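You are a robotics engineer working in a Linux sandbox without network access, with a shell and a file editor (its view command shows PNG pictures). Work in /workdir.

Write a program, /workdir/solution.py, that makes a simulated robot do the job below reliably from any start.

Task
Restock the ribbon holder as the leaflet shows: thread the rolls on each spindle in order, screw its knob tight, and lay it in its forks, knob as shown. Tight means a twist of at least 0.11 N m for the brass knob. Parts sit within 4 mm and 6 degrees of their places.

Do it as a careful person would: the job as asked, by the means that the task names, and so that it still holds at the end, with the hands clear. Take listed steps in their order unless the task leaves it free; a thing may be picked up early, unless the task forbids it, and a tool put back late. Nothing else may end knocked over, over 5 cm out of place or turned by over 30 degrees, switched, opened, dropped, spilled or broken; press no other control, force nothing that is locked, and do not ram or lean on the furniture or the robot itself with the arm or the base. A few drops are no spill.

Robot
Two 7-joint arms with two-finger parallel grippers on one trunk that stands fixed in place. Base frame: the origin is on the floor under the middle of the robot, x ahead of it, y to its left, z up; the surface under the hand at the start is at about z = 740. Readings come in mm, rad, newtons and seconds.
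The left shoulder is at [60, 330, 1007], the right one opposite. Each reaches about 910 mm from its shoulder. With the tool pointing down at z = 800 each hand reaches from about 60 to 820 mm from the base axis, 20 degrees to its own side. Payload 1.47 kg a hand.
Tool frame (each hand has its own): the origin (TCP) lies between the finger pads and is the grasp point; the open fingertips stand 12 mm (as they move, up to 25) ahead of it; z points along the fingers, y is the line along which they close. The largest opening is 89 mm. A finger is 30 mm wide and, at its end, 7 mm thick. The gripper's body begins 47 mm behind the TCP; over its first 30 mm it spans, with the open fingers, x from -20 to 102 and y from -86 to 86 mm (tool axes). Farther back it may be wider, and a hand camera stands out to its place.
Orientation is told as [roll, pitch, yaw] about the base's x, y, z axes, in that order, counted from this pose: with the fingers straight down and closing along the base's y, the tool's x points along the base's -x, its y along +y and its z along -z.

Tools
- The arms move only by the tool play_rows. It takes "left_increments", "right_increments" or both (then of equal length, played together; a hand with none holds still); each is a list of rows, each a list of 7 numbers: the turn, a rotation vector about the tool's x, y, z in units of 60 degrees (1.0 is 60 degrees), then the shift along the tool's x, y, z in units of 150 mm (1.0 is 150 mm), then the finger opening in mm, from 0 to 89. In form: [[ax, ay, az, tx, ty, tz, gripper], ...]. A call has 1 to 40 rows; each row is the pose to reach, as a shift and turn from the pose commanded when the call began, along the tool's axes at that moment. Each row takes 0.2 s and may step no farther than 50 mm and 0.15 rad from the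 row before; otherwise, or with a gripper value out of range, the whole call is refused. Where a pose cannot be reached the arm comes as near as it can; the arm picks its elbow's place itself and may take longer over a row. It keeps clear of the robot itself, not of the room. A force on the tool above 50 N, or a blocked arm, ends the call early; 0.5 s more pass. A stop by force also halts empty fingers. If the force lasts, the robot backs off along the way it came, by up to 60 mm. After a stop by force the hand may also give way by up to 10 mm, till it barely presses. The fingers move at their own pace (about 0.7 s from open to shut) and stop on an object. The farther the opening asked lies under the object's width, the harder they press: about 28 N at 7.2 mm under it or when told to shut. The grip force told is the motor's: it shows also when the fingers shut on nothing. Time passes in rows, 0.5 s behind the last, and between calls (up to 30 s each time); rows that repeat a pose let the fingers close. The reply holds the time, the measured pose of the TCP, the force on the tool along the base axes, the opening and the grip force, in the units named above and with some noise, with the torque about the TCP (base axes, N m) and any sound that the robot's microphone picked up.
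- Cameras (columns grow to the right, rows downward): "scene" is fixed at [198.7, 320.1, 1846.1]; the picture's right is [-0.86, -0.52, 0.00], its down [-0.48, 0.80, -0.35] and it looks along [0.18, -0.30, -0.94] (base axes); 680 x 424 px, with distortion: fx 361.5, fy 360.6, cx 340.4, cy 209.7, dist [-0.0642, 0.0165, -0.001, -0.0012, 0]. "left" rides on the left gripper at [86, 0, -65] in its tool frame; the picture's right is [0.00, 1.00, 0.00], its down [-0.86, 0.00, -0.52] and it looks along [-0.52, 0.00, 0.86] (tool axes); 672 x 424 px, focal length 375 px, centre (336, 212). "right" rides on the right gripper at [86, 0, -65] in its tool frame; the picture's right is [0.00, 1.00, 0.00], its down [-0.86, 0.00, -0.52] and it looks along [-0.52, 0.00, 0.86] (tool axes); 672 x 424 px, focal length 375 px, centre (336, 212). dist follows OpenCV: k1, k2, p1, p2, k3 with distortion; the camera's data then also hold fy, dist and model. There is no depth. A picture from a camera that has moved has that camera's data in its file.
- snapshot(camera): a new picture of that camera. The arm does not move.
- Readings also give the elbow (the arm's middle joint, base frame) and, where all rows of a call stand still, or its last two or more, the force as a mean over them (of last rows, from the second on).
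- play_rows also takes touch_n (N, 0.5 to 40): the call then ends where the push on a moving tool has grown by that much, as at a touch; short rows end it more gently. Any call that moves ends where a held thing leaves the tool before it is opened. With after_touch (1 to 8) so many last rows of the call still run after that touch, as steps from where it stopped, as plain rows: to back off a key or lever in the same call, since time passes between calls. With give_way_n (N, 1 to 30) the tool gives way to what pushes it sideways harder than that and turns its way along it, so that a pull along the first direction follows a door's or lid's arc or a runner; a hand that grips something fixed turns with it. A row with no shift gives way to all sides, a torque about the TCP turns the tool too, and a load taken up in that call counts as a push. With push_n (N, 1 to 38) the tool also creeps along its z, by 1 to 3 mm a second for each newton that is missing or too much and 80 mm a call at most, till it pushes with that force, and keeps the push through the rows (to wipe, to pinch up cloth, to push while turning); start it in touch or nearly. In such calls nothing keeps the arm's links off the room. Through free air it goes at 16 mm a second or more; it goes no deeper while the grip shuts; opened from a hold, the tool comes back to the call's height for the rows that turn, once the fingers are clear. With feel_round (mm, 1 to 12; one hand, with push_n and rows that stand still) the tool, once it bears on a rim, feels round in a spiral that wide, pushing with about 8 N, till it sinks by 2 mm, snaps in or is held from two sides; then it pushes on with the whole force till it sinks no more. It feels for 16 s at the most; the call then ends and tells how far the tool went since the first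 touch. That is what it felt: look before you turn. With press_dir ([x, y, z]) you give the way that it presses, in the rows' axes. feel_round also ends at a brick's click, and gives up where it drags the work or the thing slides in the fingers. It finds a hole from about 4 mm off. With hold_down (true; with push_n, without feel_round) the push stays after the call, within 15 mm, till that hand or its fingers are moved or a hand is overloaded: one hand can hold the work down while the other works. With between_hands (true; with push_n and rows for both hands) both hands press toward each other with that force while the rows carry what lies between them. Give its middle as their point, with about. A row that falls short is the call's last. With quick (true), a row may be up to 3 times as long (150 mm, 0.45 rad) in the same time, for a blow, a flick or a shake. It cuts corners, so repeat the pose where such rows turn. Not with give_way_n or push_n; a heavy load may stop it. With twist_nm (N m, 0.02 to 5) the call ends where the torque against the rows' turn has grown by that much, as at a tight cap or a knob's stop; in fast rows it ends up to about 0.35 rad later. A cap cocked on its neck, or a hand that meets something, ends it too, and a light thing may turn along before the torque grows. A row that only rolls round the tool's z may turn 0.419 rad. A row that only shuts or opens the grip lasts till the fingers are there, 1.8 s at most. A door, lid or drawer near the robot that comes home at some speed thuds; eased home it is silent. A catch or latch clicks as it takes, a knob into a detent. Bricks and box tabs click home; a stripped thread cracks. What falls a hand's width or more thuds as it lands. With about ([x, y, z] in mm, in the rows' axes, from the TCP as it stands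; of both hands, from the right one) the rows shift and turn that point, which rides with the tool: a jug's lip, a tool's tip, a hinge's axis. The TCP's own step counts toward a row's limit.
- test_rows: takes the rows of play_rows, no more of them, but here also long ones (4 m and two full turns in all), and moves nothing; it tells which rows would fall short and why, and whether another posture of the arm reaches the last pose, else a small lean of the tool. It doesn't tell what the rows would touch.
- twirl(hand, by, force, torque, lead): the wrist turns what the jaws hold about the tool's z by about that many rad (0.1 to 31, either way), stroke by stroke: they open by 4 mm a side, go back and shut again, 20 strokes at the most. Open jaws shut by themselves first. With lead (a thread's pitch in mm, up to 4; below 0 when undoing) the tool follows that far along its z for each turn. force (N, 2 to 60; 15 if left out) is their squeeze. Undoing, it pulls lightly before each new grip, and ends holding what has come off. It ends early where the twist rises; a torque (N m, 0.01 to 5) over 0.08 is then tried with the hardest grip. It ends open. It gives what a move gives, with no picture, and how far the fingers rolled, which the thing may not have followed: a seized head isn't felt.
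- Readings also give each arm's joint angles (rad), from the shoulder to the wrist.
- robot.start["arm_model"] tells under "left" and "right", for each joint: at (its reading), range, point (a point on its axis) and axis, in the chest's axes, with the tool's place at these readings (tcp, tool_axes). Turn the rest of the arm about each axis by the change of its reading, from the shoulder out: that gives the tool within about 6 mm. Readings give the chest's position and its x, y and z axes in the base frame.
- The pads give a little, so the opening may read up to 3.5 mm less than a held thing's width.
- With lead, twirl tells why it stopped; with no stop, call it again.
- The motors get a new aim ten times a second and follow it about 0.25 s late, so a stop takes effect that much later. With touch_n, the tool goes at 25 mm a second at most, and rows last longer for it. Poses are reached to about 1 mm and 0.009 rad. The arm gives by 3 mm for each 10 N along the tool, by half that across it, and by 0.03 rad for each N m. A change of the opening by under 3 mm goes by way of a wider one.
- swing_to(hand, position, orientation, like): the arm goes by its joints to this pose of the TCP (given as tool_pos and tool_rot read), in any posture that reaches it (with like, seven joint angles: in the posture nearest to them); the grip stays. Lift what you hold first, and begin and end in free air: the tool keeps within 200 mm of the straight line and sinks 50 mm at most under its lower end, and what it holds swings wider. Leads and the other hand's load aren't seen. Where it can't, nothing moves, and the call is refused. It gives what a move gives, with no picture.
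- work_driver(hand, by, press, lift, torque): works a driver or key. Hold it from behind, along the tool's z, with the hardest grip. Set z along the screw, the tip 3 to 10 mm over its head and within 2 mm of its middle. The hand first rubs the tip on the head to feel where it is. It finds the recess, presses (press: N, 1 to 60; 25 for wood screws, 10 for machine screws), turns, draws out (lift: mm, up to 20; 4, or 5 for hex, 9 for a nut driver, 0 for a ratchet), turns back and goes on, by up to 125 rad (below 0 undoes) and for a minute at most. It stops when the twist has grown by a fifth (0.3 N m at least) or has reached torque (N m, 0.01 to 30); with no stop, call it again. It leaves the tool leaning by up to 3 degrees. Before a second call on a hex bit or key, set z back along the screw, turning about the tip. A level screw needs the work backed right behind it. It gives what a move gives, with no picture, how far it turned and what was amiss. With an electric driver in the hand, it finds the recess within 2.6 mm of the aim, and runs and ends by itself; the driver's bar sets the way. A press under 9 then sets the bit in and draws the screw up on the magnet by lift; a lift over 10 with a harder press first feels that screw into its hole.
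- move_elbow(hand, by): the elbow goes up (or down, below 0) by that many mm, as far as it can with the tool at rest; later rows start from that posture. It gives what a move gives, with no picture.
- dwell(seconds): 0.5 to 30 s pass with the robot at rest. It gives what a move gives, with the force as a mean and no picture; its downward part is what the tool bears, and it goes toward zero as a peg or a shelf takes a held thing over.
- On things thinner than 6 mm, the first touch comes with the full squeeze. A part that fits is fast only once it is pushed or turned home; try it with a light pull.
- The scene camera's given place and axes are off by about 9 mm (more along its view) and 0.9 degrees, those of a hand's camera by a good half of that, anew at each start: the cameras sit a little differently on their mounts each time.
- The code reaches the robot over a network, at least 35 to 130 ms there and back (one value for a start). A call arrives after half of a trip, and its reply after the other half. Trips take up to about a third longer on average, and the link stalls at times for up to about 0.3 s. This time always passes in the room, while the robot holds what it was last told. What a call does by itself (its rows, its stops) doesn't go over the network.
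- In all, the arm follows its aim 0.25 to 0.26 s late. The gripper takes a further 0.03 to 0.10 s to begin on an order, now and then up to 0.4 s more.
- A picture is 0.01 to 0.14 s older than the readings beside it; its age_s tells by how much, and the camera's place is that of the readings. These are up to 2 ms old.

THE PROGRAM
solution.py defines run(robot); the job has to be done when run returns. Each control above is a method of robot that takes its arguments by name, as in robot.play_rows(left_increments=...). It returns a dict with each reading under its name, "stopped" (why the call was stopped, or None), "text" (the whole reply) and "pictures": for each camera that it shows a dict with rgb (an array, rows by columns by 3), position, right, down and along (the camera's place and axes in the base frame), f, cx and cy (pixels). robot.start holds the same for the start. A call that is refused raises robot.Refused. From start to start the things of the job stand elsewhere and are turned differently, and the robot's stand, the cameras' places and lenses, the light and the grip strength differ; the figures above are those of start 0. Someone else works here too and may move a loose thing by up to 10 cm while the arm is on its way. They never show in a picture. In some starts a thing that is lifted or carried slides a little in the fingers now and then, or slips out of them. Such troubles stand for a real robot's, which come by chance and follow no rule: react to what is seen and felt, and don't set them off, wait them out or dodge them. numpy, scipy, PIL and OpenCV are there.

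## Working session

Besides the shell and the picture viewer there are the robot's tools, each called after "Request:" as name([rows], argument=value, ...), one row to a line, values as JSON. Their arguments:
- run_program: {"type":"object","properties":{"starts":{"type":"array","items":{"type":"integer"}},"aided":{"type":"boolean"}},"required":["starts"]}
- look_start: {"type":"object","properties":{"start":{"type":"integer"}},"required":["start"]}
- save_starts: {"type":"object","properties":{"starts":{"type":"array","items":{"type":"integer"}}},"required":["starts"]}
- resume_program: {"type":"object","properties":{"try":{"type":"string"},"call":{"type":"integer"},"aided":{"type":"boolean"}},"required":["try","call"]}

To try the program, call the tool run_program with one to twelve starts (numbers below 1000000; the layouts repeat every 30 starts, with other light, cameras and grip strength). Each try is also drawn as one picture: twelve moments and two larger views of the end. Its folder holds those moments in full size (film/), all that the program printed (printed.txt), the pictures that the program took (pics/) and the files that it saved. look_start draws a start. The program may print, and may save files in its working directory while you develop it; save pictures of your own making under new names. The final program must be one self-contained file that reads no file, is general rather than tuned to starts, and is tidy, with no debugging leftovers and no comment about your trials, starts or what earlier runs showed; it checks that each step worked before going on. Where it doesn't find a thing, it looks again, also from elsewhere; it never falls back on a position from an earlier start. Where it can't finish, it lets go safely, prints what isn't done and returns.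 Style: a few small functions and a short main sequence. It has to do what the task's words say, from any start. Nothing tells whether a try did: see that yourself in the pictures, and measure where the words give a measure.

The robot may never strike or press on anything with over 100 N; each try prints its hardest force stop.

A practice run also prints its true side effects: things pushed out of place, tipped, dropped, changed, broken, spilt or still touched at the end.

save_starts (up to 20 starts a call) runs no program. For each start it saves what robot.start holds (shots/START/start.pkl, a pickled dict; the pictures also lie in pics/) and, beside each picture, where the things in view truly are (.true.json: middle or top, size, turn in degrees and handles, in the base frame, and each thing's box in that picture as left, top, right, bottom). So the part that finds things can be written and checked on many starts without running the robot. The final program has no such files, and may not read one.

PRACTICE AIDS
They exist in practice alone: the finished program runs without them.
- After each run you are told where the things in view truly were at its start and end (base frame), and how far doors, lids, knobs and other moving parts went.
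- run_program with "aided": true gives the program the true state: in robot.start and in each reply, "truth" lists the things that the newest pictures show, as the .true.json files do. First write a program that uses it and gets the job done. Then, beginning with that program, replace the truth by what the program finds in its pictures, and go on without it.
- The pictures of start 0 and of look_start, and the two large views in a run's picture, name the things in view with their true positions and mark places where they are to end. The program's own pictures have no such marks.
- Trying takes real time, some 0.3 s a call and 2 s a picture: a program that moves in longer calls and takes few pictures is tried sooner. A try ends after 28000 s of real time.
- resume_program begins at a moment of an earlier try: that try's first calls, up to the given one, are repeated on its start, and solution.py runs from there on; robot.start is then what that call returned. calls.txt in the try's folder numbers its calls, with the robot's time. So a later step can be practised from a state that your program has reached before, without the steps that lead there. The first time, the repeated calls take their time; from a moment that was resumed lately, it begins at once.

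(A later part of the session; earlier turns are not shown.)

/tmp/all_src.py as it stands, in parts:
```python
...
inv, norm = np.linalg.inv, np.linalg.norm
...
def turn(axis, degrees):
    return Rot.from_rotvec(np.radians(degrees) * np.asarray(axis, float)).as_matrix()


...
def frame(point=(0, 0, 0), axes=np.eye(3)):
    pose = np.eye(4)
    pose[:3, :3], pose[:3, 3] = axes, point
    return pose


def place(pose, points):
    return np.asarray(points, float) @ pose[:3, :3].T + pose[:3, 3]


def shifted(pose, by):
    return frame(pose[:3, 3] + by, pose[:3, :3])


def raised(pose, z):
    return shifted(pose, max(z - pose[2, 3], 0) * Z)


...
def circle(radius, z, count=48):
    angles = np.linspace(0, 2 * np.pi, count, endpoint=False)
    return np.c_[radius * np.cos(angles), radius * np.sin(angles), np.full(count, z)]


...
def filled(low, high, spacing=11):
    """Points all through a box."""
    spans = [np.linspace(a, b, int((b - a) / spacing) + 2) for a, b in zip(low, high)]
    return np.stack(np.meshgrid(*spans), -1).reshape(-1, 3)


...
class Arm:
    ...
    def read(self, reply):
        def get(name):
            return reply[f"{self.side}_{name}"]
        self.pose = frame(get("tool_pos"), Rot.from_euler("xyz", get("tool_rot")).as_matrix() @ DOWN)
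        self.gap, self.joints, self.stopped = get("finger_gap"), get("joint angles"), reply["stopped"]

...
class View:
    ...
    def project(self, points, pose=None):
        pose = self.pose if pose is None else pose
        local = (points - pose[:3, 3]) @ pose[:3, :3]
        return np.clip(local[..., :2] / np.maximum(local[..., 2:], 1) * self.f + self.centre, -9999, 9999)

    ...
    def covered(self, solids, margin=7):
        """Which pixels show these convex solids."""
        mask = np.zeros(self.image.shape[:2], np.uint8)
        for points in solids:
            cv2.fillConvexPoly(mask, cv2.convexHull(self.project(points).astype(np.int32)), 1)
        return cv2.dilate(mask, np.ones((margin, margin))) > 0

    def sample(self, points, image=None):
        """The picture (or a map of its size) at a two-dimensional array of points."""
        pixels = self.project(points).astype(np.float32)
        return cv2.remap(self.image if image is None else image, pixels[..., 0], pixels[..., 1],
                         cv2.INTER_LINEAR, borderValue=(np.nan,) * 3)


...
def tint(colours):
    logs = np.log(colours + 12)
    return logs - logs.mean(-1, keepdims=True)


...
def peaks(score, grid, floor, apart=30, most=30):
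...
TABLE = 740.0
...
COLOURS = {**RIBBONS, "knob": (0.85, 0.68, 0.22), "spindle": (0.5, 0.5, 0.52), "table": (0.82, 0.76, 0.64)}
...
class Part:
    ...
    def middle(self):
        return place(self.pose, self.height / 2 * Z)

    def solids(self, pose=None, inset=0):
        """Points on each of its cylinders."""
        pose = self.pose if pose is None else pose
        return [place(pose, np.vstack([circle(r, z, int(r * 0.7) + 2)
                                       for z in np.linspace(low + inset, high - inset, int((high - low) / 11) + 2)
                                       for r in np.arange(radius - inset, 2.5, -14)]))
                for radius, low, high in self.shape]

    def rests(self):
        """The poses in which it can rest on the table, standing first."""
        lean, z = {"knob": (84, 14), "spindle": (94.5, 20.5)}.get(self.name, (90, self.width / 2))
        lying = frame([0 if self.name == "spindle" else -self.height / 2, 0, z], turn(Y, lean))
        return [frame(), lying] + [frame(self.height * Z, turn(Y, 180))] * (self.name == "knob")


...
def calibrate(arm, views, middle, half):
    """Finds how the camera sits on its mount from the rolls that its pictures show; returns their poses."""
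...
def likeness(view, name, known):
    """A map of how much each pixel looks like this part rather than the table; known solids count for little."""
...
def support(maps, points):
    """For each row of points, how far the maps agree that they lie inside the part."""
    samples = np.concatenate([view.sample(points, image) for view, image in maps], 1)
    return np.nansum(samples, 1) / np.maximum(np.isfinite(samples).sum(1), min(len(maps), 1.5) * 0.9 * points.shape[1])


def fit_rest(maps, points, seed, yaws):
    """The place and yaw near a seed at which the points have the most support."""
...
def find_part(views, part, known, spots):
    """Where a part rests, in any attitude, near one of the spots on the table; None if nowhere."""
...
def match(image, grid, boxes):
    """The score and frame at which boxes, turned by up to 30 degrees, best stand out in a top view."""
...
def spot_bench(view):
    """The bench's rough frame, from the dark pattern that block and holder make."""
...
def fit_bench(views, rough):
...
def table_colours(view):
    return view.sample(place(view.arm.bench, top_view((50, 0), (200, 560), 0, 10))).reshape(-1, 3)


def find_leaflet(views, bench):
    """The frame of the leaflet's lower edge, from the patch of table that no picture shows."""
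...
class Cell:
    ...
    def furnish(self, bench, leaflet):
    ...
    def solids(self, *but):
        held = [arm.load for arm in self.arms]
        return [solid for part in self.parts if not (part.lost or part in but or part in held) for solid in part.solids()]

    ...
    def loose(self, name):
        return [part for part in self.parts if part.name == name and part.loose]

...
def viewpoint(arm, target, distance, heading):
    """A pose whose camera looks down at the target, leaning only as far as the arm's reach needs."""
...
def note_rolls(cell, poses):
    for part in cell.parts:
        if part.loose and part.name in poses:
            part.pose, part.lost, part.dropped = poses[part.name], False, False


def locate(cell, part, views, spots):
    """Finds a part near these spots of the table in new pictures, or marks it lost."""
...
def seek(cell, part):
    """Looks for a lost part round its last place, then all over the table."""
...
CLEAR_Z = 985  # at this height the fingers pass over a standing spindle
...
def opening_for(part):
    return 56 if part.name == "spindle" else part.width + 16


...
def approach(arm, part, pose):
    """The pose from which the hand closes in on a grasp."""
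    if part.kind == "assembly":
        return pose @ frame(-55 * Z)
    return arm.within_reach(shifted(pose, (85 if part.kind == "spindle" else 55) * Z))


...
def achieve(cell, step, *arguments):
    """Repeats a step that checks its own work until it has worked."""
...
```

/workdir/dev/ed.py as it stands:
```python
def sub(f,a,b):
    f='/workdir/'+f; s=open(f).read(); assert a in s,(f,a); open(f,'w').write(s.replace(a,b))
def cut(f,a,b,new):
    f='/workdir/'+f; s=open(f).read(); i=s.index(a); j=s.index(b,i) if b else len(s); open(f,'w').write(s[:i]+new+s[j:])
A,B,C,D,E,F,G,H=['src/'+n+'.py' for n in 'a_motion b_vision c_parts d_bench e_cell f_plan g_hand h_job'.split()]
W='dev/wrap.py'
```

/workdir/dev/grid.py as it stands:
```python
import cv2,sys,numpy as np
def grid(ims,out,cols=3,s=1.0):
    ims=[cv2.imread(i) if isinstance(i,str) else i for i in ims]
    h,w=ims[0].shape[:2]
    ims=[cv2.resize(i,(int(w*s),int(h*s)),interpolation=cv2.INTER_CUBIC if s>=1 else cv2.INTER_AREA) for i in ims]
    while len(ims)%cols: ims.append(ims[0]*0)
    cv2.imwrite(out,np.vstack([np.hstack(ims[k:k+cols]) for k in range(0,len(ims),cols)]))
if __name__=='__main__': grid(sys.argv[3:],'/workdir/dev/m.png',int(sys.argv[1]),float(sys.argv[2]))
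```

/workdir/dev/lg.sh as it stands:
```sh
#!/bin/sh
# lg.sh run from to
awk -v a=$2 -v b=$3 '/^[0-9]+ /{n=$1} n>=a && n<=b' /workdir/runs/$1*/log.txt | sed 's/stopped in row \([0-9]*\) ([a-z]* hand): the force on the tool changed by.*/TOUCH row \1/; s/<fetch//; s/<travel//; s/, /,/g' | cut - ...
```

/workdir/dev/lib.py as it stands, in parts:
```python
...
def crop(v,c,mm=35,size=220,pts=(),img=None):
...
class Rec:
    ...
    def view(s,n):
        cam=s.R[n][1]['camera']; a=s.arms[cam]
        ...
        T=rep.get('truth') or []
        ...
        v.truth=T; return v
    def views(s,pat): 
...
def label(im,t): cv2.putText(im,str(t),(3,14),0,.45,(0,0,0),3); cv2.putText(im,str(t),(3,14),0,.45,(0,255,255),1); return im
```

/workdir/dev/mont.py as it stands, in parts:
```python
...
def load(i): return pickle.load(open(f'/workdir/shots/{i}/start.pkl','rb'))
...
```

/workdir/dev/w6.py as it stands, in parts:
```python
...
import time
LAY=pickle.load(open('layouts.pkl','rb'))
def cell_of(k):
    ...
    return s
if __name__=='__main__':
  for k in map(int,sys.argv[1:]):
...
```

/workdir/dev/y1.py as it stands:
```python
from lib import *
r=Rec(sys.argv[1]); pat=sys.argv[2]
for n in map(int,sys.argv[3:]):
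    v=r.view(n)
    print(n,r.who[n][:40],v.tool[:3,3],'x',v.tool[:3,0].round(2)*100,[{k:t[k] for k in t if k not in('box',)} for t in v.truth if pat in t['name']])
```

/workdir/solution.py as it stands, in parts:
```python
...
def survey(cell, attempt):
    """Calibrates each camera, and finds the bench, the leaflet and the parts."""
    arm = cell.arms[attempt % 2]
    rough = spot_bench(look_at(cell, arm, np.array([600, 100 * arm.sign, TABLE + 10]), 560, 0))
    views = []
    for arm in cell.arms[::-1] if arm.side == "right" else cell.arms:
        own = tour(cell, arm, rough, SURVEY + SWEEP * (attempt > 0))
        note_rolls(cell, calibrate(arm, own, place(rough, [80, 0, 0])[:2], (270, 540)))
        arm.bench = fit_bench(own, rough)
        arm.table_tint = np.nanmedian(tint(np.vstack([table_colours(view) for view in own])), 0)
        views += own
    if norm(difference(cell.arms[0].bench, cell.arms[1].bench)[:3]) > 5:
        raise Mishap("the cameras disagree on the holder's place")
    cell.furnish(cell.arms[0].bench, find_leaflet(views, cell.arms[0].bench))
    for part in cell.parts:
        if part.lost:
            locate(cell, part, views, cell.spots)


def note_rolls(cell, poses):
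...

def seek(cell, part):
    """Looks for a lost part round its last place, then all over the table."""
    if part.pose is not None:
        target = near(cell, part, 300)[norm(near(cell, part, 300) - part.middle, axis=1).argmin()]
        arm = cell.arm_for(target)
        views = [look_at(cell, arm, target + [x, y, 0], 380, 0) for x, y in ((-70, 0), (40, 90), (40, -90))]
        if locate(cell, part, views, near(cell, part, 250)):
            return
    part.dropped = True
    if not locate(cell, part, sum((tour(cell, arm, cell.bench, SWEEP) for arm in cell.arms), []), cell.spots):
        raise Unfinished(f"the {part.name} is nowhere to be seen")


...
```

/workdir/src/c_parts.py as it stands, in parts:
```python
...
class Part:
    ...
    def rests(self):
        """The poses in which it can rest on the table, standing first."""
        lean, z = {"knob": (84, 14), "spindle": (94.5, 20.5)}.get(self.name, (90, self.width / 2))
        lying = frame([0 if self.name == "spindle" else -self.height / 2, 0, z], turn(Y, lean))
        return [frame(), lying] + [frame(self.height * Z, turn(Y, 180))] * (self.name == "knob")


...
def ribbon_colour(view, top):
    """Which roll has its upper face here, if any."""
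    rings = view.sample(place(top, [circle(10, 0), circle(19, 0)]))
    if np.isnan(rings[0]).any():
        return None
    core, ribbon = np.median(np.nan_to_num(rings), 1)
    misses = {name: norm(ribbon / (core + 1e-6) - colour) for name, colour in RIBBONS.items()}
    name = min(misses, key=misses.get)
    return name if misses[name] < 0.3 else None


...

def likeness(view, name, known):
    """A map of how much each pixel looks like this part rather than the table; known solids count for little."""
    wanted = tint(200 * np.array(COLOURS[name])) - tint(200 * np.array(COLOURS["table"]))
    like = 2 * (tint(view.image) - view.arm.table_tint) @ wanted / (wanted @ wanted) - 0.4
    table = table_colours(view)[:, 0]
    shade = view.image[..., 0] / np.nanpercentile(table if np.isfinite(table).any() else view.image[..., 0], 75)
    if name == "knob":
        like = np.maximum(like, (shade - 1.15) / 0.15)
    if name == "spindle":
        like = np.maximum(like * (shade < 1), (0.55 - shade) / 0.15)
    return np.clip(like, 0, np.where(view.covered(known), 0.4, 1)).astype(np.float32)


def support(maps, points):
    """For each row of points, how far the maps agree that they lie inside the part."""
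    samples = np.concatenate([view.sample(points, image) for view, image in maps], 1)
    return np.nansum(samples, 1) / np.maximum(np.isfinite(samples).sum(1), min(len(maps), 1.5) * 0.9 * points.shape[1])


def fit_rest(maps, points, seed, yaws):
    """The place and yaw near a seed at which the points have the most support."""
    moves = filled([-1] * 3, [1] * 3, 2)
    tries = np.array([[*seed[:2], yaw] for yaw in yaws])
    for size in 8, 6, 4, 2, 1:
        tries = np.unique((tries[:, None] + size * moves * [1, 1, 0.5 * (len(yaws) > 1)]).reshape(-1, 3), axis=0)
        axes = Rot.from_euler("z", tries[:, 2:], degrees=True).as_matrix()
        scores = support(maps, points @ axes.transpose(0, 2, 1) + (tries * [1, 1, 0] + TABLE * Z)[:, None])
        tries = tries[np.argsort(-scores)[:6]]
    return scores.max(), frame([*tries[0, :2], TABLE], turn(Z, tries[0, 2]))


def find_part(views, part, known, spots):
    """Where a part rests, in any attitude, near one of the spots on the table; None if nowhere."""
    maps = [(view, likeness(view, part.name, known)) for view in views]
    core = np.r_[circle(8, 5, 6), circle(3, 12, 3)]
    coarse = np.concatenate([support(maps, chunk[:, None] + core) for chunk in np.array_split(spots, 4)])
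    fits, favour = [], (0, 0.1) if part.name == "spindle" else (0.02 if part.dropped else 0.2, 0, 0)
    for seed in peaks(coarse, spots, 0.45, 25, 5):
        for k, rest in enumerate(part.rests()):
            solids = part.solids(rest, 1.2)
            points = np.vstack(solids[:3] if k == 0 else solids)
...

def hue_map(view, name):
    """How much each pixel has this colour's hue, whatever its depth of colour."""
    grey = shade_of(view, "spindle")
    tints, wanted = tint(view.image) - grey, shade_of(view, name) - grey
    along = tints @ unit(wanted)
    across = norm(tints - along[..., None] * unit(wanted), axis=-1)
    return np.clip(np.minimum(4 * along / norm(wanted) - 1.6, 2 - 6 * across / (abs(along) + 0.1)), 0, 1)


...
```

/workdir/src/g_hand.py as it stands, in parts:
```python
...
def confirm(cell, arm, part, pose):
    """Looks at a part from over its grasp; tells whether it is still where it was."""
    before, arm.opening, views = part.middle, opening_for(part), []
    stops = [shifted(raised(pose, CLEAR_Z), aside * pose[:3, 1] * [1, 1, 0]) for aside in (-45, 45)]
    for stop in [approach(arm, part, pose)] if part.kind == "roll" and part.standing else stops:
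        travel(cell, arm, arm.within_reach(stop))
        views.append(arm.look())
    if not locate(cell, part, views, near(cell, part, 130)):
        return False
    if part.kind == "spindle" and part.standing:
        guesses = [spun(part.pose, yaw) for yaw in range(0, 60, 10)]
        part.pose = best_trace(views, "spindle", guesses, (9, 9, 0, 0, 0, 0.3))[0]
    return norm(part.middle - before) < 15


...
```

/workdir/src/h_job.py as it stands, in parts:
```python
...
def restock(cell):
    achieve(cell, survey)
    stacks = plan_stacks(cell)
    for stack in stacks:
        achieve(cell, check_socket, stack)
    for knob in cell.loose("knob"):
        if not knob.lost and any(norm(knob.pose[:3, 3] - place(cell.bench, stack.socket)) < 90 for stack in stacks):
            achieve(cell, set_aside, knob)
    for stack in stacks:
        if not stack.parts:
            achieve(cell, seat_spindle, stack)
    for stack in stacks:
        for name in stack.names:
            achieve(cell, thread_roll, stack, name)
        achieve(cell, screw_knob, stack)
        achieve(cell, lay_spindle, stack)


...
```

```bash
cd /workdir; dev/lg.sh 022_start62 40 154 150 | grep -v "fly\|swing" | awk '!/snapshot/ || NR<30' | head -60; cd dev; python3 y1.py 022_start62 knob 45 47 49 124 126 128 | cut -c1-400
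```

```text
!!! _carry: the knob slipped out of the fingers
43 t102 l _play<grip<free_hands 2 [568.5,202.6,1022.0] F [0.1,0.4,0.3] gap 44.0 q [0.4,0.2,-0.1,1.7,0.0,1.3,0.7] ez 1286 
45 snapshot look<look_at<seek<_carry
47 snapshot look<look_at<seek<_carry
49 snapshot look<look_at<seek<_carry
    locate knob True (array([446.4,370.2,756.5]),array([0.,0.,1.]))
    plan_fetch knob left tilt 0 polar [ 388.8    5.9 -224.4    0.     0.    14.1] stretch 314 stopover None
51 snapshot look<confirm<_carry
53 snapshot look<confirm<_carry
    locate knob False (array([446.4,370.2,756.5]),array([0.,0.,1.]))
55 snapshot look<look_at<seek<_carry
57 snapshot look<look_at<seek<_carry
59 snapshot look<look_at<seek<_carry
    locate knob True (array([446.4,370.2,756.5]),array([0.,0.,1.]))
    plan_fetch knob left tilt 0 polar [ 388.8    5.9 -224.4    0.     0.    14.1] stretch 314 stopover None
61 snapshot look<confirm<_carry
63 snapshot look<confirm<_carry
    locate knob False (array([446.4,370.2,756.5]),array([0.,0.,1.]))
65 snapshot look<look_at<seek<_carry
67 snapshot look<look_at<seek<_carry
69 snapshot look<look_at<seek<_carry
    locate knob True (array([446.4,370.2,756.5]),array([0.,0.,1.]))
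    plan_fetch knob left tilt 0 polar [ 388.8    5.9 -224.4    0.     0.    14.1] stretch 314 stopover None
71 snapshot look<confirm<_carry
73 snapshot look<confirm<_carry
    locate knob False (array([446.4,370.2,756.5]),array([0.,0.,1.]))
75 snapshot look<look_at<seek<_carry
77 snapshot look<look_at<seek<_carry
79 snapshot look<look_at<seek<_carry
    locate knob False (array([446.4,370.2,756.5]),array([0.,0.,1.]))
    locate knob False (array([446.4,370.2,756.5]),array([0.,0.,1.]))
!!! FAILED the knob is nowhere to be seen
    plan_fetch knob right tilt 0 polar [ 441.4   39.5 -224.4    0.     0.   -19.5] stretch 366 stopover None
    locate knob True (array([400.4,-50.1,756.5]),array([0.,0.,1.]))
114 t228 r _play<move<take<_carry 7 [399.5,-52.1,782.2] F [0.5,-0.2,0.9] gap 47.8 q [0.3,0.2,0.3,2.4,-0.1,0.6,0.4] ez 1281 
    trace [ 0.2  0.3  0.   0.   0.  -0. ] 0.55 at [400.5 -49.8 740. ]
116 t228 r _play<move<settle<take<_carry 2 [400.1,-49.4,782.1] F [-0.1,-0.2,-0.5] gap 47.8 q [0.4,0.2,0.3,2.4,-0.2,0.6,0.5] ez 1278 
117 t230 r _play<grip<take<_carry 2 [400.1,-49.4,782.2] F [-0.1,-0.2,0.9] gap 32.1 q [0.4,0.2,0.3,2.4,-0.2,0.6,0.5] ez 1278 
118 t231 r _play<move<take<_carry 5 [400.8,-48.6,807.3] F [-0.3,-0.5,0.1] gap 32.1 q [0.3,0.2,0.3,2.3,-0.1,0.6,0.4] ez 1284 
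!!! _carry: the knob slipped out of the fingers
122 t237 r _play<grip<free_hands 2 [424.0,-27.1,1020.2] F [0.0,-0.3,0.2] gap 43.6 q [0.3,-0.0,0.4,1.9,-0.0,1.3,0.3] ez 1300 
    locate knob False (array([424.3,-27.5,994.5]),array([0.,0.,1.]))
    locate knob False (array([424.3,-27.5,994.5]),array([0.,0.,1.]))
!!! FAILED the knob is nowhere to be seen
45 look<look_at<seek<fetch<_carry [ 459.5  203.1 1019.8] x [86. -0. 51.] [{'name': 'brass knob', 'centre': [446.0, 371.0, 756.0], 'size': [32.0, 32.0, 33.0], 'yaw': 165.0, 'tilt': 0, 'foot_top_z': [740.0, 773.0]}, {'name': 'brass knob', 'centre': [401.0, -50.0, 756.0], 'size': [32.0, 32.0, 33.0], 'yaw': 155.0, 'tilt': 0, 'foot_top_z': [740.0, 773.0]}]
47 look<look_at<seek<fetch<_carry [ 569.   291.1 1020.2] x [86. -0. 51.] [{'name': 'brass knob', 'centre': [446.0, 371.0, 756.0], 'size': [32.0, 32.0, 33.0], 'yaw': 165.0, 'tilt': 0, 'foot_top_z': [740.0, 773.0]}, {'name': 'brass knob', 'centre': [401.0, -50.0, 756.0], 'size': [32.0, 32.0, 33.0], 'yaw': 155.0, 'tilt': 0, 'foot_top_z': [740.0, 773.0]}]
49 look<look_at<seek<fetch<_carry [ 569.5  111.5 1017.5] x [86. -0. 51.] [{'name': 'brass knob', 'centre': [446.0, 371.0, 756.0], 'size': [32.0, 32.0, 33.0], 'yaw': 165.0, 'tilt': 0, 'foot_top_z': [740.0, 773.0]}, {'name': 'brass knob', 'centre': [401.0, -50.0, 756.0], 'size': [32.0, 32.0, 33.0], 'yaw': 155.0, 'tilt': 0, 'foot_top_z': [740.0, 773.0]}]
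124 look<look_at<seek<fetch<_carry [ 316.7  -26.6 1023. ] x [86. -0. 51.] [{'name': 'brass knob', 'centre': [446.0, 371.0, 756.0], 'size': [32.0, 32.0, 33.0], 'yaw': 165.0, 'tilt': 0, 'foot_top_z': [740.0, 773.0]}, {'name': 'brass knob', 'centre': [369.0, 40.0, 756.0], 'size': [32.0, 32.0, 33.0], 'yaw': -114.0, 'tilt': 180, 'foot_top_z': [740.0, 773.0]}]
126 look<look_at<seek<fetch<_carry [ 426.5   63.1 1019.3] x [86.  0. 52.] [{'name': 'brass knob', 'centre': [446.0, 371.0, 756.0], 'size': [32.0, 32.0, 33.0], 'yaw': 165.0, 'tilt': 0, 'foot_top_z': [740.0, 773.0]}, {'name': 'brass knob', 'centre': [369.0, 40.0, 756.0], 'size': [32.0, 32.0, 33.0], 'yaw': -114.0, 'tilt': 180, 'foot_top_z': [740.0, 773.0]}]
128 look<look_at<seek<fetch<_carry [ 424.4 -117.5 1019.5] x [86. -0. 51.] [{'name': 'brass knob', 'centre': [446.0, 371.0, 756.0], 'size': [32.0, 32.0, 33.0], 'yaw': 165.0, 'tilt': 0, 'foot_top_z': [740.0, 773.0]}, {'name': 'brass knob', 'centre': [369.0, 40.0, 756.0], 'size': [32.0, 32.0, 33.0], 'yaw': -114.0, 'tilt': 180, 'foot_top_z': [740.0, 773.0]}]
```

```bash
cd /workdir/dev; cat > kn.py <<'E'
from lib import *
import re
LAY=pickle.load(open('layouts.pkl','rb'))
def cases(run,name='knob'):
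    "each locate call of a run: views, logged result"
    r=Rec(run); cell=r.cell; k=int(run.split('start')[1])%30
    cell.furnish(r.arms['left'].bench,LAY[k][1]); out=[]; pend=[]
    for l in r.log:
        m=re.match(r'(\d+) snapshot (\S+)',l)
        if m and ('seek' in m[2] or 'confirm' in m[2]): pend.append(int(m[1]))
        elif l.startswith('    locate') and pend:
            if l.split()[1]==name: out.append((pend,l))
            pend=[]
    return r,out
def known_of(r,T,but):
    S=list(r.cell.backdrop)
    for t in T:
        if t is but or t.get('tilt',0)>20: continue
        n={'narrow ribbon roll':'red','wide ribbon roll':'pink','silver spindle':'spindle','brass knob':'knob'}.get(t['name'])
        if n: S+=Part(n,frame([*t['centre'][:2],740])).solids()
    return S
def things(V):
    T=[]
    for v in V:
        for t in v.truth:
            if 'centre' in t and not any(t['name']==u['name'] and norm(np.subtract(t['centre'],u['centre']))<6 for u in T): T.append(t)
    return T
if __name__=='__main__':
    ims=[]
    for spec in sys.argv[1:]:
        run,ns,x,y=spec.split(':'); r,_=cases(run); V=[r.view(int(n)) for n in ns.split(',')]; T=things(V)
        t=min([t for t in T if 'knob' in t['name']],key=lambda t:norm(np.subtract(t['centre'][:2],[float(x),float(y)]))); print(t)
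        K=known_of(r,T,t)
        for v in V:
            a=crop(v,t['centre'],45,200)
            if a is not None: ims+=[label(a,f'{run[-2:]} {v.n}'),crop(v,t['centre'],45,200,img=255*likeness(v,'knob',K))]
    montage(ims,'m.png',8,1)
E
python3 kn.py 022_start62:45,47,51,53,75,77,79:446:371 022_start62:124,126,128:369:40; for s in 60 61 67 71 79; do echo == $s; grep "locate knob\|plan_fetch\|!!!" ../runs/022_start$s/log.txt | sed 's/array//g; s/  */ /g; s/polar.*stopover/ st/' | cut -c1-90 | uniq -c | head -0; done
```

```text
{'name': 'brass knob', 'centre': [446.0, 371.0, 756.0], 'size': [32.0, 32.0, 33.0], 'yaw': 165.0, 'tilt': 0, 'foot_top_z': [740.0, 773.0]}
{'name': 'brass knob', 'centre': [369.0, 40.0, 756.0], 'size': [32.0, 32.0, 33.0], 'yaw': -114.0, 'tilt': 180, 'foot_top_z': [740.0, 773.0]}
== 60
== 61
== 67
== 71
== 79
```

View /workdir/dev/m.png

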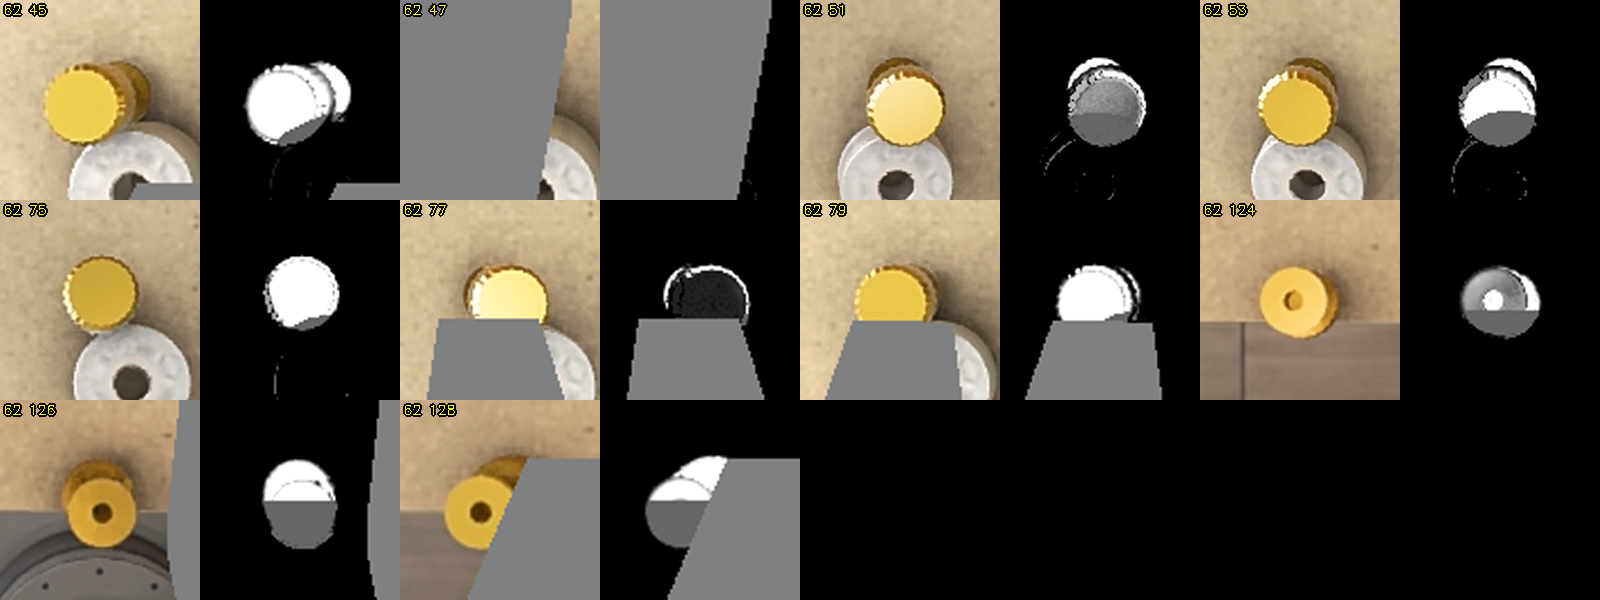

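```bash
cd /workdir/dev; cat > kn2.py <<'E'
from kn import *
# collect distinct knob cases
out=[]
for run in sorted(os.path.basename(d) for d in glob.glob('/workdir/runs/022_*')+glob.glob('/workdir/runs/021_*')):
    r,C=cases(run); seen={}
    for ns,l in C:
        if len(ns)>3: continue
        m=re.findall(r'-?\d+\.\d*',l); p=np.array(m[:3],float); V=[r.view(n) for n in ns]; T=things(V); K=[t for t in T if 'knob' in t['name']]
        if not K: continue
        t=min(K,key=lambda t:norm(p[:2]-t['centre'][:2]))
        if norm(p[:2]-t['centre'][:2])>250: continue
        key=(tuple(np.round(np.array(t['centre'][:2])/6)),t['tilt']//20,len(ns)); seen[key]=seen.get(key,0)+1
        if seen[key]<=1: out.append((run,ns,t))
pickle.dump(out,open('kn_cases.pkl','wb')); print(len(out)); 
import collections; print(collections.Counter((o[0][:3],o[2]['tilt']//20*20) for o in out))
E
python3 kn2.py; cat > kn3.py <<'E'
from kn import *
import time
out=pickle.load(open('kn_cases.pkl','rb')); part=int(sys.argv[1]); R={}; res=[]
for i,(run,ns,t) in enumerate(out):
    if i%2!=part: continue
    if run not in R: R={run:cases(run)[0]}
    r=R[run]; V=[r.view(n) for n in ns]; T=things(V); t=min([u for u in T if 'knob' in u['name']],key=lambda u:norm(np.subtract(u['centre'],t['centre'])))
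    p=Part('knob'); p.dropped=run<'021' or run>'022'; sp=r.cell.spots[norm(r.cell.spots[:,:2]-t['centre'][:2],axis=1)<130]
    pose=find_part(V,p,known_of(r,T,t),sp)
    if pose is None: e='NONE'
    else:
        p.pose=pose; d=norm(p.middle[:2]-t['centre'][:2]); tl=np.degrees(np.arccos(pose[2,2])); e=None if d<5 and abs(tl-t['tilt'])<25 else f'd {d:.0f} tilt {tl:.0f}'
    res.append(e is None)
    if e: print(run,ns,t['centre'],t['tilt'],e,flush=True)
print(sum(res),len(res))
E
(python3 kn3.py 0 > /tmp/p1.txt 2>&1 &  python3 kn3.py 1 > /tmp/p2.txt 2>&1; wait); sort /tmp/p1.txt /tmp/p2.txt
```

```text
83
Counter({('022', 0): 31, ('021', 0): 29, ('022', 80): 18, ('022', 180): 5})
022_start60 [262, 264] [581.0, -164.0, 756.0] 90 NONE
022_start61 [151, 153, 155] [385.0, -3.0, 756.0] 90 NONE
022_start61 [234, 236, 238] [537.0, 442.0, 756.0] 90 d 2 tilt 0
022_start61 [240, 242] [537.0, 442.0, 756.0] 90 NONE
022_start61 [62, 64] [364.0, 47.0, 755.0] 82 NONE
022_start62 [124, 126, 128] [369.0, 40.0, 756.0] 180 NONE
022_start62 [51, 53] [446.0, 371.0, 756.0] 0 NONE
022_start67 [45, 47, 49] [442.0, -60.0, 756.0] 0 d 2 tilt 180
022_start67 [87, 89, 91] [569.0, -35.0, 760.0] 86 NONE
022_start71 [26, 28] [580.0, -53.0, 756.0] 0 d 2 tilt 180
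022_start71 [42, 44, 46] [574.0, -69.0, 755.0] 84 NONE
022_start79 [126, 128] [463.0, -334.0, 756.0] 0 d 77 tilt 180
022_start79 [140, 142, 144] [535.0, -204.0, 755.0] 81 d 108 tilt 180
022_start79 [180, 182] [460.0, -332.0, 756.0] 0 d 79 tilt 180
022_start79 [89, 91, 93] [504.0, -215.0, 756.0] 84 d 103 tilt 180
30 42
38 41
```

```bash
cd /workdir/dev; python3 kn.py 022_start60:262,264:581:-164 022_start61:151,153,155:385:-3 022_start61:234,236,238,240,242:537:442 022_start61:62,64:364:47 022_start67:87,89,91:569:-35 022_start71:42,44,46:574:-69 022_start79:126,128:463:-334 022_start79:140,142,144:535:-204 >/dev/null
```

```text
(no output)
```

View /workdir/dev/m.png

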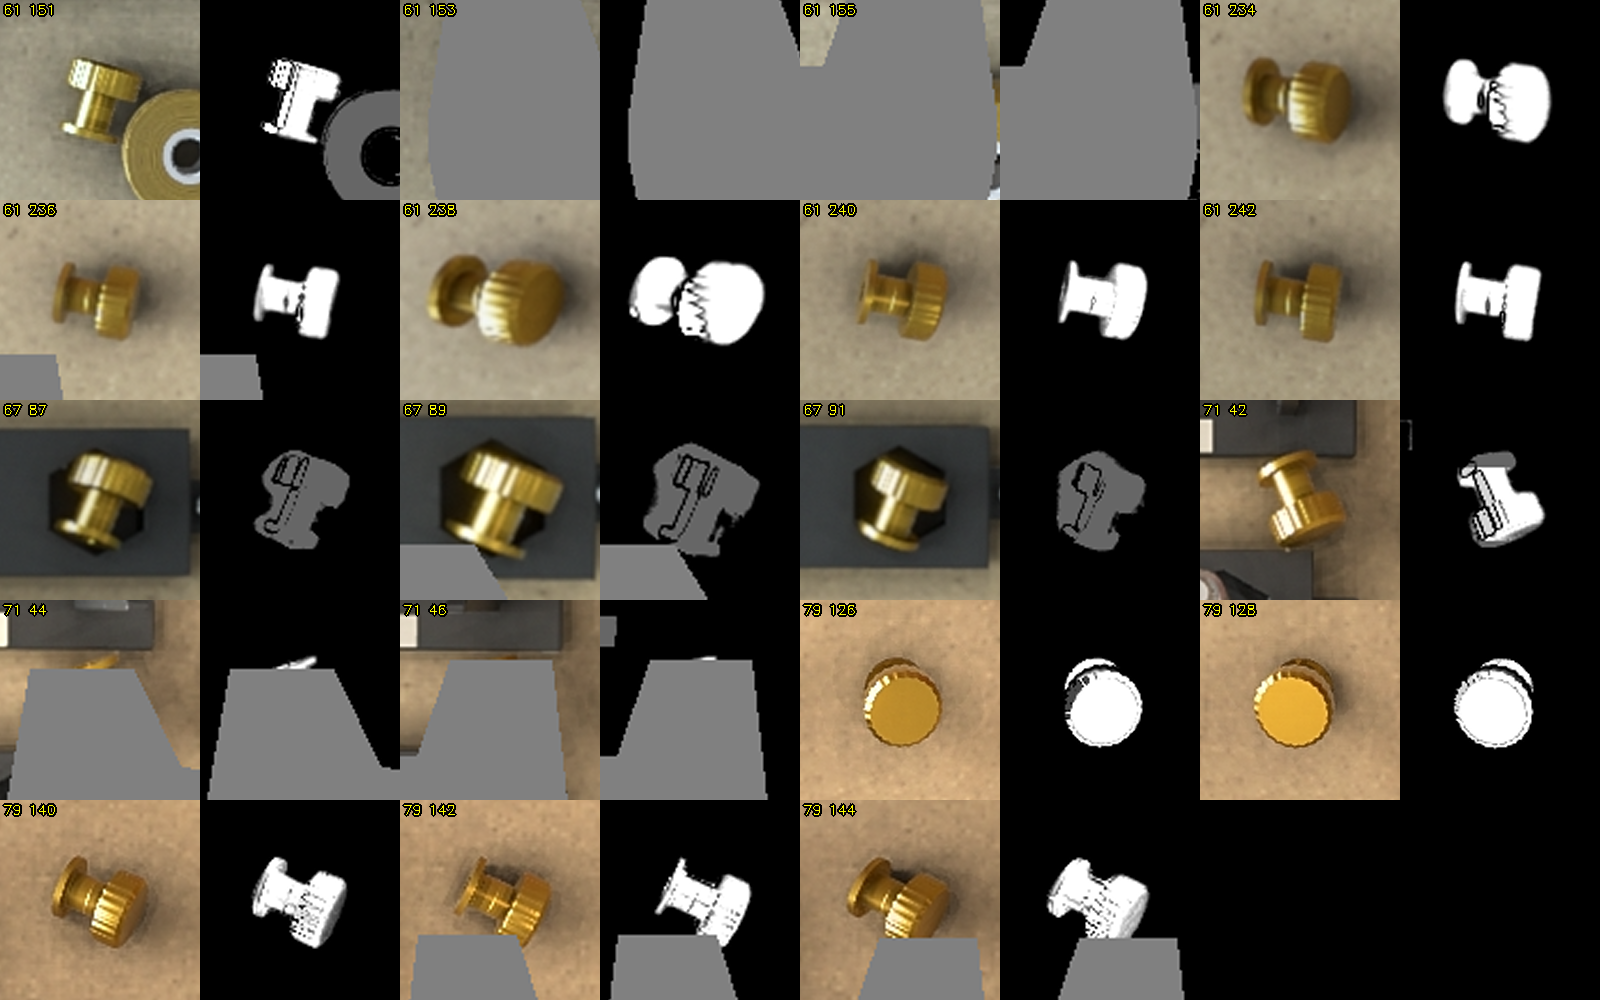

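```bash
cd /workdir/dev; python3 - <<'E'
s=open('kn.py').read()
s=s.replace("        if t is but or t.get('tilt',0)>20: continue\n","        if t is but: continue\n        if t.get('tilt',0)>20:\n            S.append(np.array(t['centre'])+filled([-17]*3,[17]*3,40)); continue\n")
open('kn.py','w').write(s)
E
cat > t1.py <<'E'
from kn import *
for spec in '022_start61:240,242:537:442 022_start61:234,236,238:537:442 022_start60:262,264:581:-164 022_start61:62,64:364:47 022_start67:45,47,49:442:-60'.split():
    run,ns,x,y=spec.split(':'); r,_=cases(run); V=[r.view(int(n)) for n in ns.split(',')]; T=things(V)
    t=min([t for t in T if 'knob' in t['name']],key=lambda t:norm(np.subtract(t['centre'][:2],[float(x),float(y)]))); print(spec,t,[v.project(np.array(t['centre'])) for v in V])
    p=Part('knob'); maps=[(v,likeness(v,'knob',known_of(r,T,t))) for v in V]
    spots=r.cell.spots[norm(r.cell.spots[:,:2]-t['centre'][:2],axis=1)<130]
    core = np.r_[circle(8, 5, 6), circle(3, 12, 3)]
    coarse=support(maps,spots[:,None]+core); print(coarse.max(), peaks(coarse, spots, 0.45, 25, 5))
    for k,rest in enumerate(p.rests()):
        s,pose=fit_rest(maps,np.vstack(p.solids(rest,1.2)),np.array(t['centre']),range(-180,180,8) if k==1 else [0]); print(k,round(float(s),2),pose[:2,3])
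E
python3 t1.py; ../dev/lg.sh 022_start60 252 300 150 | grep -v "fly\|swing" | head -30
```

```text
022_start61:240,242:537:442 {'name': 'brass knob', 'centre': [537.0, 442.0, 756.0], 'size': [32.0, 32.0, 33.0], 'yaw': 169.0, 'tilt': 90, 'foot_top_z': [733.0, 779.0]} [array([387.7, 118.2]), array([270.9, 117.6])]
0.9372880723741319 [array([534.3, 437.3, 740. ])]
0 0.67 [538. 441.]
1 0.81 [537. 441.]
2 0.65 [540. 439.]
022_start61:234,236,238:537:442 {'name': 'brass knob', 'centre': [537.0, 442.0, 756.0], 'size': [32.0, 32.0, 33.0], 'yaw': 169.0, 'tilt': 90, 'foot_top_z': [733.0, 779.0]} [array([187.1, 127.4]), array([276.6, 238. ]), array([ 92.7, 239.1])]
0.9695551836932147 [array([539.3, 437.3, 740. ]), array([544.3, 462.1, 740. ])]
0 0.7 [537. 441.]
1 0.72 [538. 443.]
2 0.67 [537. 444.]
022_start60:262,264:581:-164 {'name': 'brass knob', 'centre': [581.0, -164.0, 756.0], 'size': [32.0, 32.0, 33.0], 'yaw': 149.0, 'tilt': 90, 'foot_top_z': [733.0, 779.0]} [array([408.2, -56.1]), array([257.4, -59.2])]
0.0 []
0 0.0 [ 560. -185.]
1 0.0 [ 560. -185.]
2 0.0 [ 560. -185.]
022_start61:62,64:364:47 {'name': 'brass knob', 'centre': [364.0, 47.0, 755.0], 'size': [32.0, 32.0, 33.0], 'yaw': -93.0, 'tilt': 82, 'foot_top_z': [732.0, 779.0]} [array([460.9, -33.6]), array([311. , -50.4])]
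0.37763312127855087 []
0 0.03 [362.  46.]
1 0.08 [356.  58.]
2 0.09 [349.  38.]
022_start67:45,47,49:442:-60 {'name': 'brass knob', 'centre': [442.0, -60.0, 756.0], 'size': [32.0, 32.0, 33.0], 'yaw': 37.0, 'tilt': 0, 'foot_top_z': [740.0, 773.0]} [array([365.2, 161.2]), array([461.6, 277.3]), array([272.5, 276. ])]
0.7407407407407407 [array([443.3, -67.2, 740. ])]
0 0.66 [442. -60.]
1 0.47 [442. -51.]
2 0.68 [443. -61.]
!!! _carry: the knob slipped out of the fingers
253 t580 l _play<grip<free_hands 2 [478.3,49.0,1022.5] F [-1.0,-0.3,-0.5] gap 43.6 q [0.3,0.1,0.3,1.8,-0.0,1.3,0.3] ez 1294 
255 snapshot look<look_at<seek<_carry
257 snapshot look<look_at<seek<_carry
259 snapshot look<look_at<seek<_carry
    locate knob True (array([ 580.9,-165.3, 755.7]),array([-0.6,-0.8, 0.1]))
    plan_fetch knob right tilt 50 polar [ 525.    15.7 -235.6    0.4   -0.5 -140.2] stretch 361 stopover [-105.   -70.6]
262 snapshot look<confirm<_carry
264 snapshot look<confirm<_carry
    locate knob False (array([ 580.9,-165.3, 755.7]),array([-0.6,-0.8, 0.1]))
266 snapshot look<look_at<seek<_carry
268 snapshot look<look_at<seek<_carry
270 snapshot look<look_at<seek<_carry
    locate knob False (array([ 580.9,-165.3, 755.7]),array([-0.6,-0.8, 0.1]))
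273 snapshot look<look_at<tour<seek<_carry
275 snapshot look<look_at<tour<seek<_carry
277 snapshot look<look_at<tour<seek<_carry
279 snapshot look<look_at<tour<seek<_carry
281 snapshot look<look_at<tour<seek<_carry
283 snapshot look<look_at<tour<seek<_carry
286 snapshot look<look_at<tour<seek<_carry
288 snapshot look<look_at<tour<seek<_carry
290 snapshot look<look_at<tour<seek<_carry
292 snapshot look<look_at<tour<seek<_carry
296 snapshot look<look_at<tour<seek<_carry
298 snapshot look<look_at<tour<seek<_carry
    locate knob True (array([ 582. ,-164.3, 755.7]),array([-0.6,-0.8, 0.1]))
    plan_fetch knob right tilt 50 polar [ 526.5   15.8 -235.6    0.4   -0.5 -139.8] stretch 363 stopover [-105.   -70.6]
300 snapshot look<confirm<_carry
```

```bash
cd /workdir/dev; cat > e.py <<'E'
from ed import *
cut(C,'def likeness','def hue_map','''def likeness(view, name, known):
    """A map of how much each pixel looks like this part rather than the table; known solids count for less."""
    wanted = tint(200 * np.array(COLOURS[name])) - tint(200 * np.array(COLOURS["table"]))
    like = 2 * (tint(view.image) - view.arm.table_tint) @ wanted / (wanted @ wanted) - 0.4
    table = table_colours(view)
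    shade = view.image / np.nanpercentile(table if np.isfinite(table).any() else view.image.reshape(-1, 3), 75, 0)
    if name == "knob":  # glare pales the brass, but brightens it
        like = np.maximum(like, -0.5) + np.maximum(shade[..., 1] - 1.03, 0) / 0.15
    if name == "spindle":
        like = np.maximum(like * (shade[..., 0] < 1), (0.55 - shade[..., 0]) / 0.15)
    return np.clip(like, 0, np.where(view.covered(known), 0.4 if name == "spindle" else 0.55, 1)).astype(np.float32)


def support(maps, points):
    """For each row of points, how far the maps agree that they lie inside the part."""
    samples = np.concatenate([view.sample(points, image) for view, image in maps], 1)
    return np.nansum(samples, 1) / np.maximum(np.isfinite(samples).sum(1), min(len(maps), 1.5) * 0.9 * points.shape[1])


def spill(maps, solids):
    """How far the maps show the part just outside these solids."""
    rims = [image[view.covered(solids, 11) & ~view.covered(solids, 1)] for view, image in maps]
    return np.nan_to_num(np.nanmean(np.concatenate(rims)))


def fit_rest(maps, points, seed, yaws):
    """The place and yaw near a seed at which the points have the most support."""
    moves = np.unique(filled([-1] * 3, [1] * 3, 2) * [1, 1, 0.5 * (len(yaws) > 1)], axis=0)
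    tries = np.array([[*seed[:2], yaw] for yaw in yaws])
    for size, keep in (8, 24), (5, 16), (3, 8), (2, 4), (1, 4), (1, 1):
        tries = (tries[:, None] + size * moves).reshape(-1, 3)
        axes = Rot.from_euler("z", tries[:, 2:], degrees=True).as_matrix()
        scores = support(maps, points @ axes.transpose(0, 2, 1) + (tries * [1, 1, 0] + TABLE * Z)[:, None])
        best = scores.reshape(-1, len(moves)).argmax(1) + np.arange(0, len(tries), len(moves))
        tries = tries[best[np.argsort(-scores[best])[:keep]]]
    return scores.max(), frame([*tries[0, :2], TABLE], turn(Z, tries[0, 2]))


def find_part(views, part, known, spots):
    """Where a part rests, in any attitude, near one of the spots on the table; None if nowhere."""
    maps = [(view, likeness(view, part.name, known)) for view in views]
    core = np.r_[circle(8, 5, 6), circle(3, 12, 3)]
    coarse = np.concatenate([support(maps, chunk[:, None] + core) for chunk in np.array_split(spots, 4)])
    fits, favour = [], (0, 0.1) if part.name == "spindle" else (0.02 if part.dropped else 0.2, 0, 0)
    for seed in peaks(coarse, spots, 0.45, 25, 5):
        for k, rest in enumerate(part.rests()):
            solids = part.solids(rest, 1.2)
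            points = np.vstack(solids[:3] if k == 0 else solids)
            half_turn = 90 if part.kind == "roll" else 180
            score, pose = fit_rest(maps, points, seed, range(-half_turn, half_turn, 8) if k == 1 else [0])
            if score > 0.68:
                slop = spill(maps, part.solids(pose @ rest)) if part.name == "knob" else 0
                fits.append((score + favour[k] - slop, pose @ rest))
    return max(fits, key=lambda fit: fit[0], default=(0, None))[1]


''')
sub(C,'"knob": (84, 14)','"knob": (87, 15)')
sub(G,'''    before, arm.opening, views = part.middle, opening_for(part), []
    stops = [shifted(raised(pose, CLEAR_Z), aside * pose[:3, 1] * [1, 1, 0]) for aside in (-45, 45)]
    for stop in [approach(arm, part, pose)] if part.kind == "roll" and part.standing else stops:
''','''    middle, axis, arm.opening, views = part.middle, part.pose[:3, 2], opening_for(part), []
    if part.kind == "roll" and part.standing:
        stops = [approach(arm, part, pose)]
    elif part.standing and pose[2, 2] < -0.97:
        stops = [shifted(raised(pose, CLEAR_Z), aside * pose[:3, 1]) for aside in (-45, 45)]
    else:
        stops = [viewpoint(arm, middle * [1, 1, 0] + [-40, aside, TABLE], 300, 0) for aside in (-55, 55)]
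    for stop in stops:
''')
sub(G,"return norm(part.middle - before) < 15","return norm(part.middle - middle) < 15 and part.pose[:3, 2] @ axis > 0.95")
E
python3 e.py; (python3 kn3.py 0 > /tmp/p1.txt 2>&1 &  python3 kn3.py 1 > /tmp/p2.txt 2>&1; wait); sort /tmp/p1.txt /tmp/p2.txt
```

```text
022_start60 [262, 264] [581.0, -164.0, 756.0] 90 NONE
022_start61 [151, 153, 155] [385.0, -3.0, 756.0] 90 NONE
022_start61 [62, 64] [364.0, 47.0, 755.0] 82 NONE
022_start67 [45, 47, 49] [442.0, -60.0, 756.0] 0 d 2 tilt 180
022_start67 [87, 89, 91] [569.0, -35.0, 760.0] 86 NONE
022_start71 [42, 44, 46] [574.0, -69.0, 755.0] 84 NONE
36 42
41 41
```

```bash
cd /workdir/dev; cat > sv.py <<'E'
from kn import *
runs=sorted(os.path.basename(os.path.dirname(d)) for d in glob.glob('/workdir/runs/0*/rec.pkl') if os.path.basename(os.path.dirname(d))>='018')
for run in runs[int(sys.argv[1])::2]:
    try: r=Rec(run)
    except Exception as e: print(run,'ERR',e); continue
    cell=r.cell; V=r.views('survey')[:11]; B=spot_bench(V[0]); V=V[1:]
    for k,a in r.arms.items():
        own=[v for v in V if v.arm is a]; note_rolls(cell,calibrate(a,own,place(B,[80,0,0])[:2],(270,540))); a.bench=fit_bench(own,B)
    cell.furnish(cell.arms[0].bench,find_leaflet(V,cell.arms[0].bench))
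    for p in cell.parts:
        if p.lost: locate(cell,p,V,cell.spots)
    T=things(V); o=[]
    for p in cell.parts:
        if p.lost: o.append(p.name+':lost'); continue
        t=min([t for t in T if p.kind in t['name']],key=lambda t:norm(p.middle-t['centre'])); d=norm(p.middle-t['centre'])
        if d>3.5: o.append(f"{p.name}:{d:.0f}@{p.middle[:2].round()}")
    print(run,*o,flush=True)
E
(timeout 560 python3 sv.py 0 > /tmp/p1.txt 2>&1 &  timeout 560 python3 sv.py 1 > /tmp/p2.txt 2>&1; wait); cat /tmp/p1.txt /tmp/p2.txt | wc -l;  sort /tmp/p1.txt /tmp/p2.txt | awk 'NF>1'
```

```text
42
018_start41 spindle:lost
018_start43 spindle:lost
019_start50 knob:8@[ 569. -284.]
019_start56 spindle:7@[433. 202.]
019_start68 spindle:12@[ 422. -220.]
020_start60 orange:lost
020_start76 knob:12@[404. 543.]
021_start67 knob:4@[479. 427.]
021_start71 spindle:lost
021_start73 spindle:lost
022_start71 spindle:lost
```

```bash
cd /workdir; sort /tmp/p1.txt /tmp/p2.txt | cut -d' ' -f1 | tr '\n' ' '; echo; for r in 020_start60 019_start50 019_start56 019_start68 020_start76; do echo "== $r"; grep -m6 "locate" runs/$r/log.txt | sed 's/array//g; s/  */ /g' | cut -c1-80; done; grep -c "seek" runs/020_start60/log.txt
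```

```text
018_start40 018_start41 018_start42 018_start43 019_start34 019_start45 019_start50 019_start54 019_start56 019_start68 019_start69 019_start72 020_start60 020_start61 020_start62 020_start63 020_start65 020_start66 020_start67 020_start74 020_start76 020_start77 020_start78 020_start79 021_start64 021_start67 021_start70 021_start71 021_start73 021_start81 021_start82 021_start83 021_start85 021_start87 021_start88 021_start89 022_start60 022_start61 022_start62 022_start67 022_start71 022_start79 
== 020_start60
 locate knob True (([ 463.7, -138.9, 756.5]), ([0., 0., 1.]))
 locate knob True (([ 499.5, -291.4, 756.5]), ([0., 0., 1.]))
 locate spindle True (([317.9, 50.1, 831.5]), ([0., 0., 1.]))
 locate spindle True (([421.7, 172. , 831.5]), ([0., 0., 1.]))
 locate spindle True (([420.7, 171.9, 831.5]), ([0., 0., 1.]))
 locate spindle True (([318. , 48.1, 831.5]), ([0., 0., 1.]))
== 019_start50
 locate knob True (([ 570.4, -277.3, 756.5]), ([0., 0., 1.]))
 locate knob True (([617.4, 126.9, 756.5]), ([0., 0., 1.]))
 locate spindle True (([618.6, 229.4, 831.5]), ([0., 0., 1.]))
 locate spindle True (([476.5, 9.4, 831.5]), ([0., 0., 1.]))
 locate knob True (([617.4, 127.9, 756.5]), ([0., 0., 1.]))
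 locate spindle True (([619.4, 230.5, 831.5]), ([0., 0., 1.]))
== 019_start56
 locate knob True (([505.7, 279.4, 756.5]), ([0., 0., 1.]))
 locate knob True (([324.9, 110.6, 756.5]), ([0., 0., 1.]))
 locate spindle True (([432.5, 201.4, 831.5]), ([0., 0., 1.]))
 locate spindle True (([ 537.8, -110.8, 831.5]), ([0., 0., 1.]))
 locate spindle True (([431.5, 200.5, 831.5]), ([0., 0., 1.]))
 locate spindle True (([ 537.6, -109.9, 831.5]), ([0., 0., 1.]))
== 019_start68
 locate knob True (([440.7, -45.3, 756.5]), ([0., 0., 1.]))
 locate knob True (([575.5, -47.1, 756.5]), ([0., 0., 1.]))
 locate spindle True (([ 433.5, -422.7, 831.5]), ([0., 0., 1.]))
 locate spindle True (([ 410.2, -219.6, 831.5]), ([0., 0., 1.]))
 locate knob True (([439.8, -44.3, 756.5]), ([0., 0., 1.]))
 locate knob True (([574.5, -47.1, 756.5]), ([0., 0., 1.]))
== 020_start76
 locate knob True (([ 360.7, -116.4, 756.5]), ([0., 0., 1.]))
 locate knob True (([409.5, 536.8, 756.5]), ([0., 0., 1.]))
 locate spindle True (([ 479.4, -230. , 831.5]), ([0., 0., 1.]))
 locate spindle True (([ 407. , -241.9, 831.5]), ([0., 0., 1.]))
 locate spindle True (([ 479.4, -230.1, 831.5]), ([0., 0., 1.]))
 locate spindle True (([ 407. , -241. , 831.5]), ([0., 0., 1.]))
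0
```

```bash
cd /workdir/dev; cat > e.py <<'E'
from ed import *
sub(C,'''    tries = np.array([[*seed[:2], yaw] for yaw in yaws])
''','''    tries = np.array([[*seed[:2], yaw] for yaw in yaws]) + (0 if len(yaws) > 1 else 11 * moves)
''')
sub(C,"    if np.isnan(rings[0]).any():\n","    if np.isnan(rings[0]).mean() > 0.2:\n")
sub(E,"def seek(cell, part):","def seek(cell, part, attempt=0):")
sub(H,'''    for knob in cell.loose("knob"):
        if not knob.lost and any(''','''    for part in cell.parts:
        if part.lost:
            achieve(cell, seek, part)
    for knob in cell.loose("knob"):
        if any(''')
E
python3 e.py; (timeout 570 python3 sv.py 0 > /tmp/p1.txt 2>&1 &  timeout 570 python3 sv.py 1 > /tmp/p2.txt 2>&1; wait); cat /tmp/p1.txt /tmp/p2.txt | wc -l;  sort /tmp/p1.txt /tmp/p2.txt | awk 'NF>1'
```

```text
42
018_start41 spindle:lost
018_start43 spindle:lost
019_start56 spindle:7@[433. 201.]
020_start60 orange:lost
020_start76 knob:4@[409. 537.]
021_start67 knob:4@[479. 427.]
021_start71 spindle:lost
021_start73 spindle:lost
022_start71 spindle:lost
```

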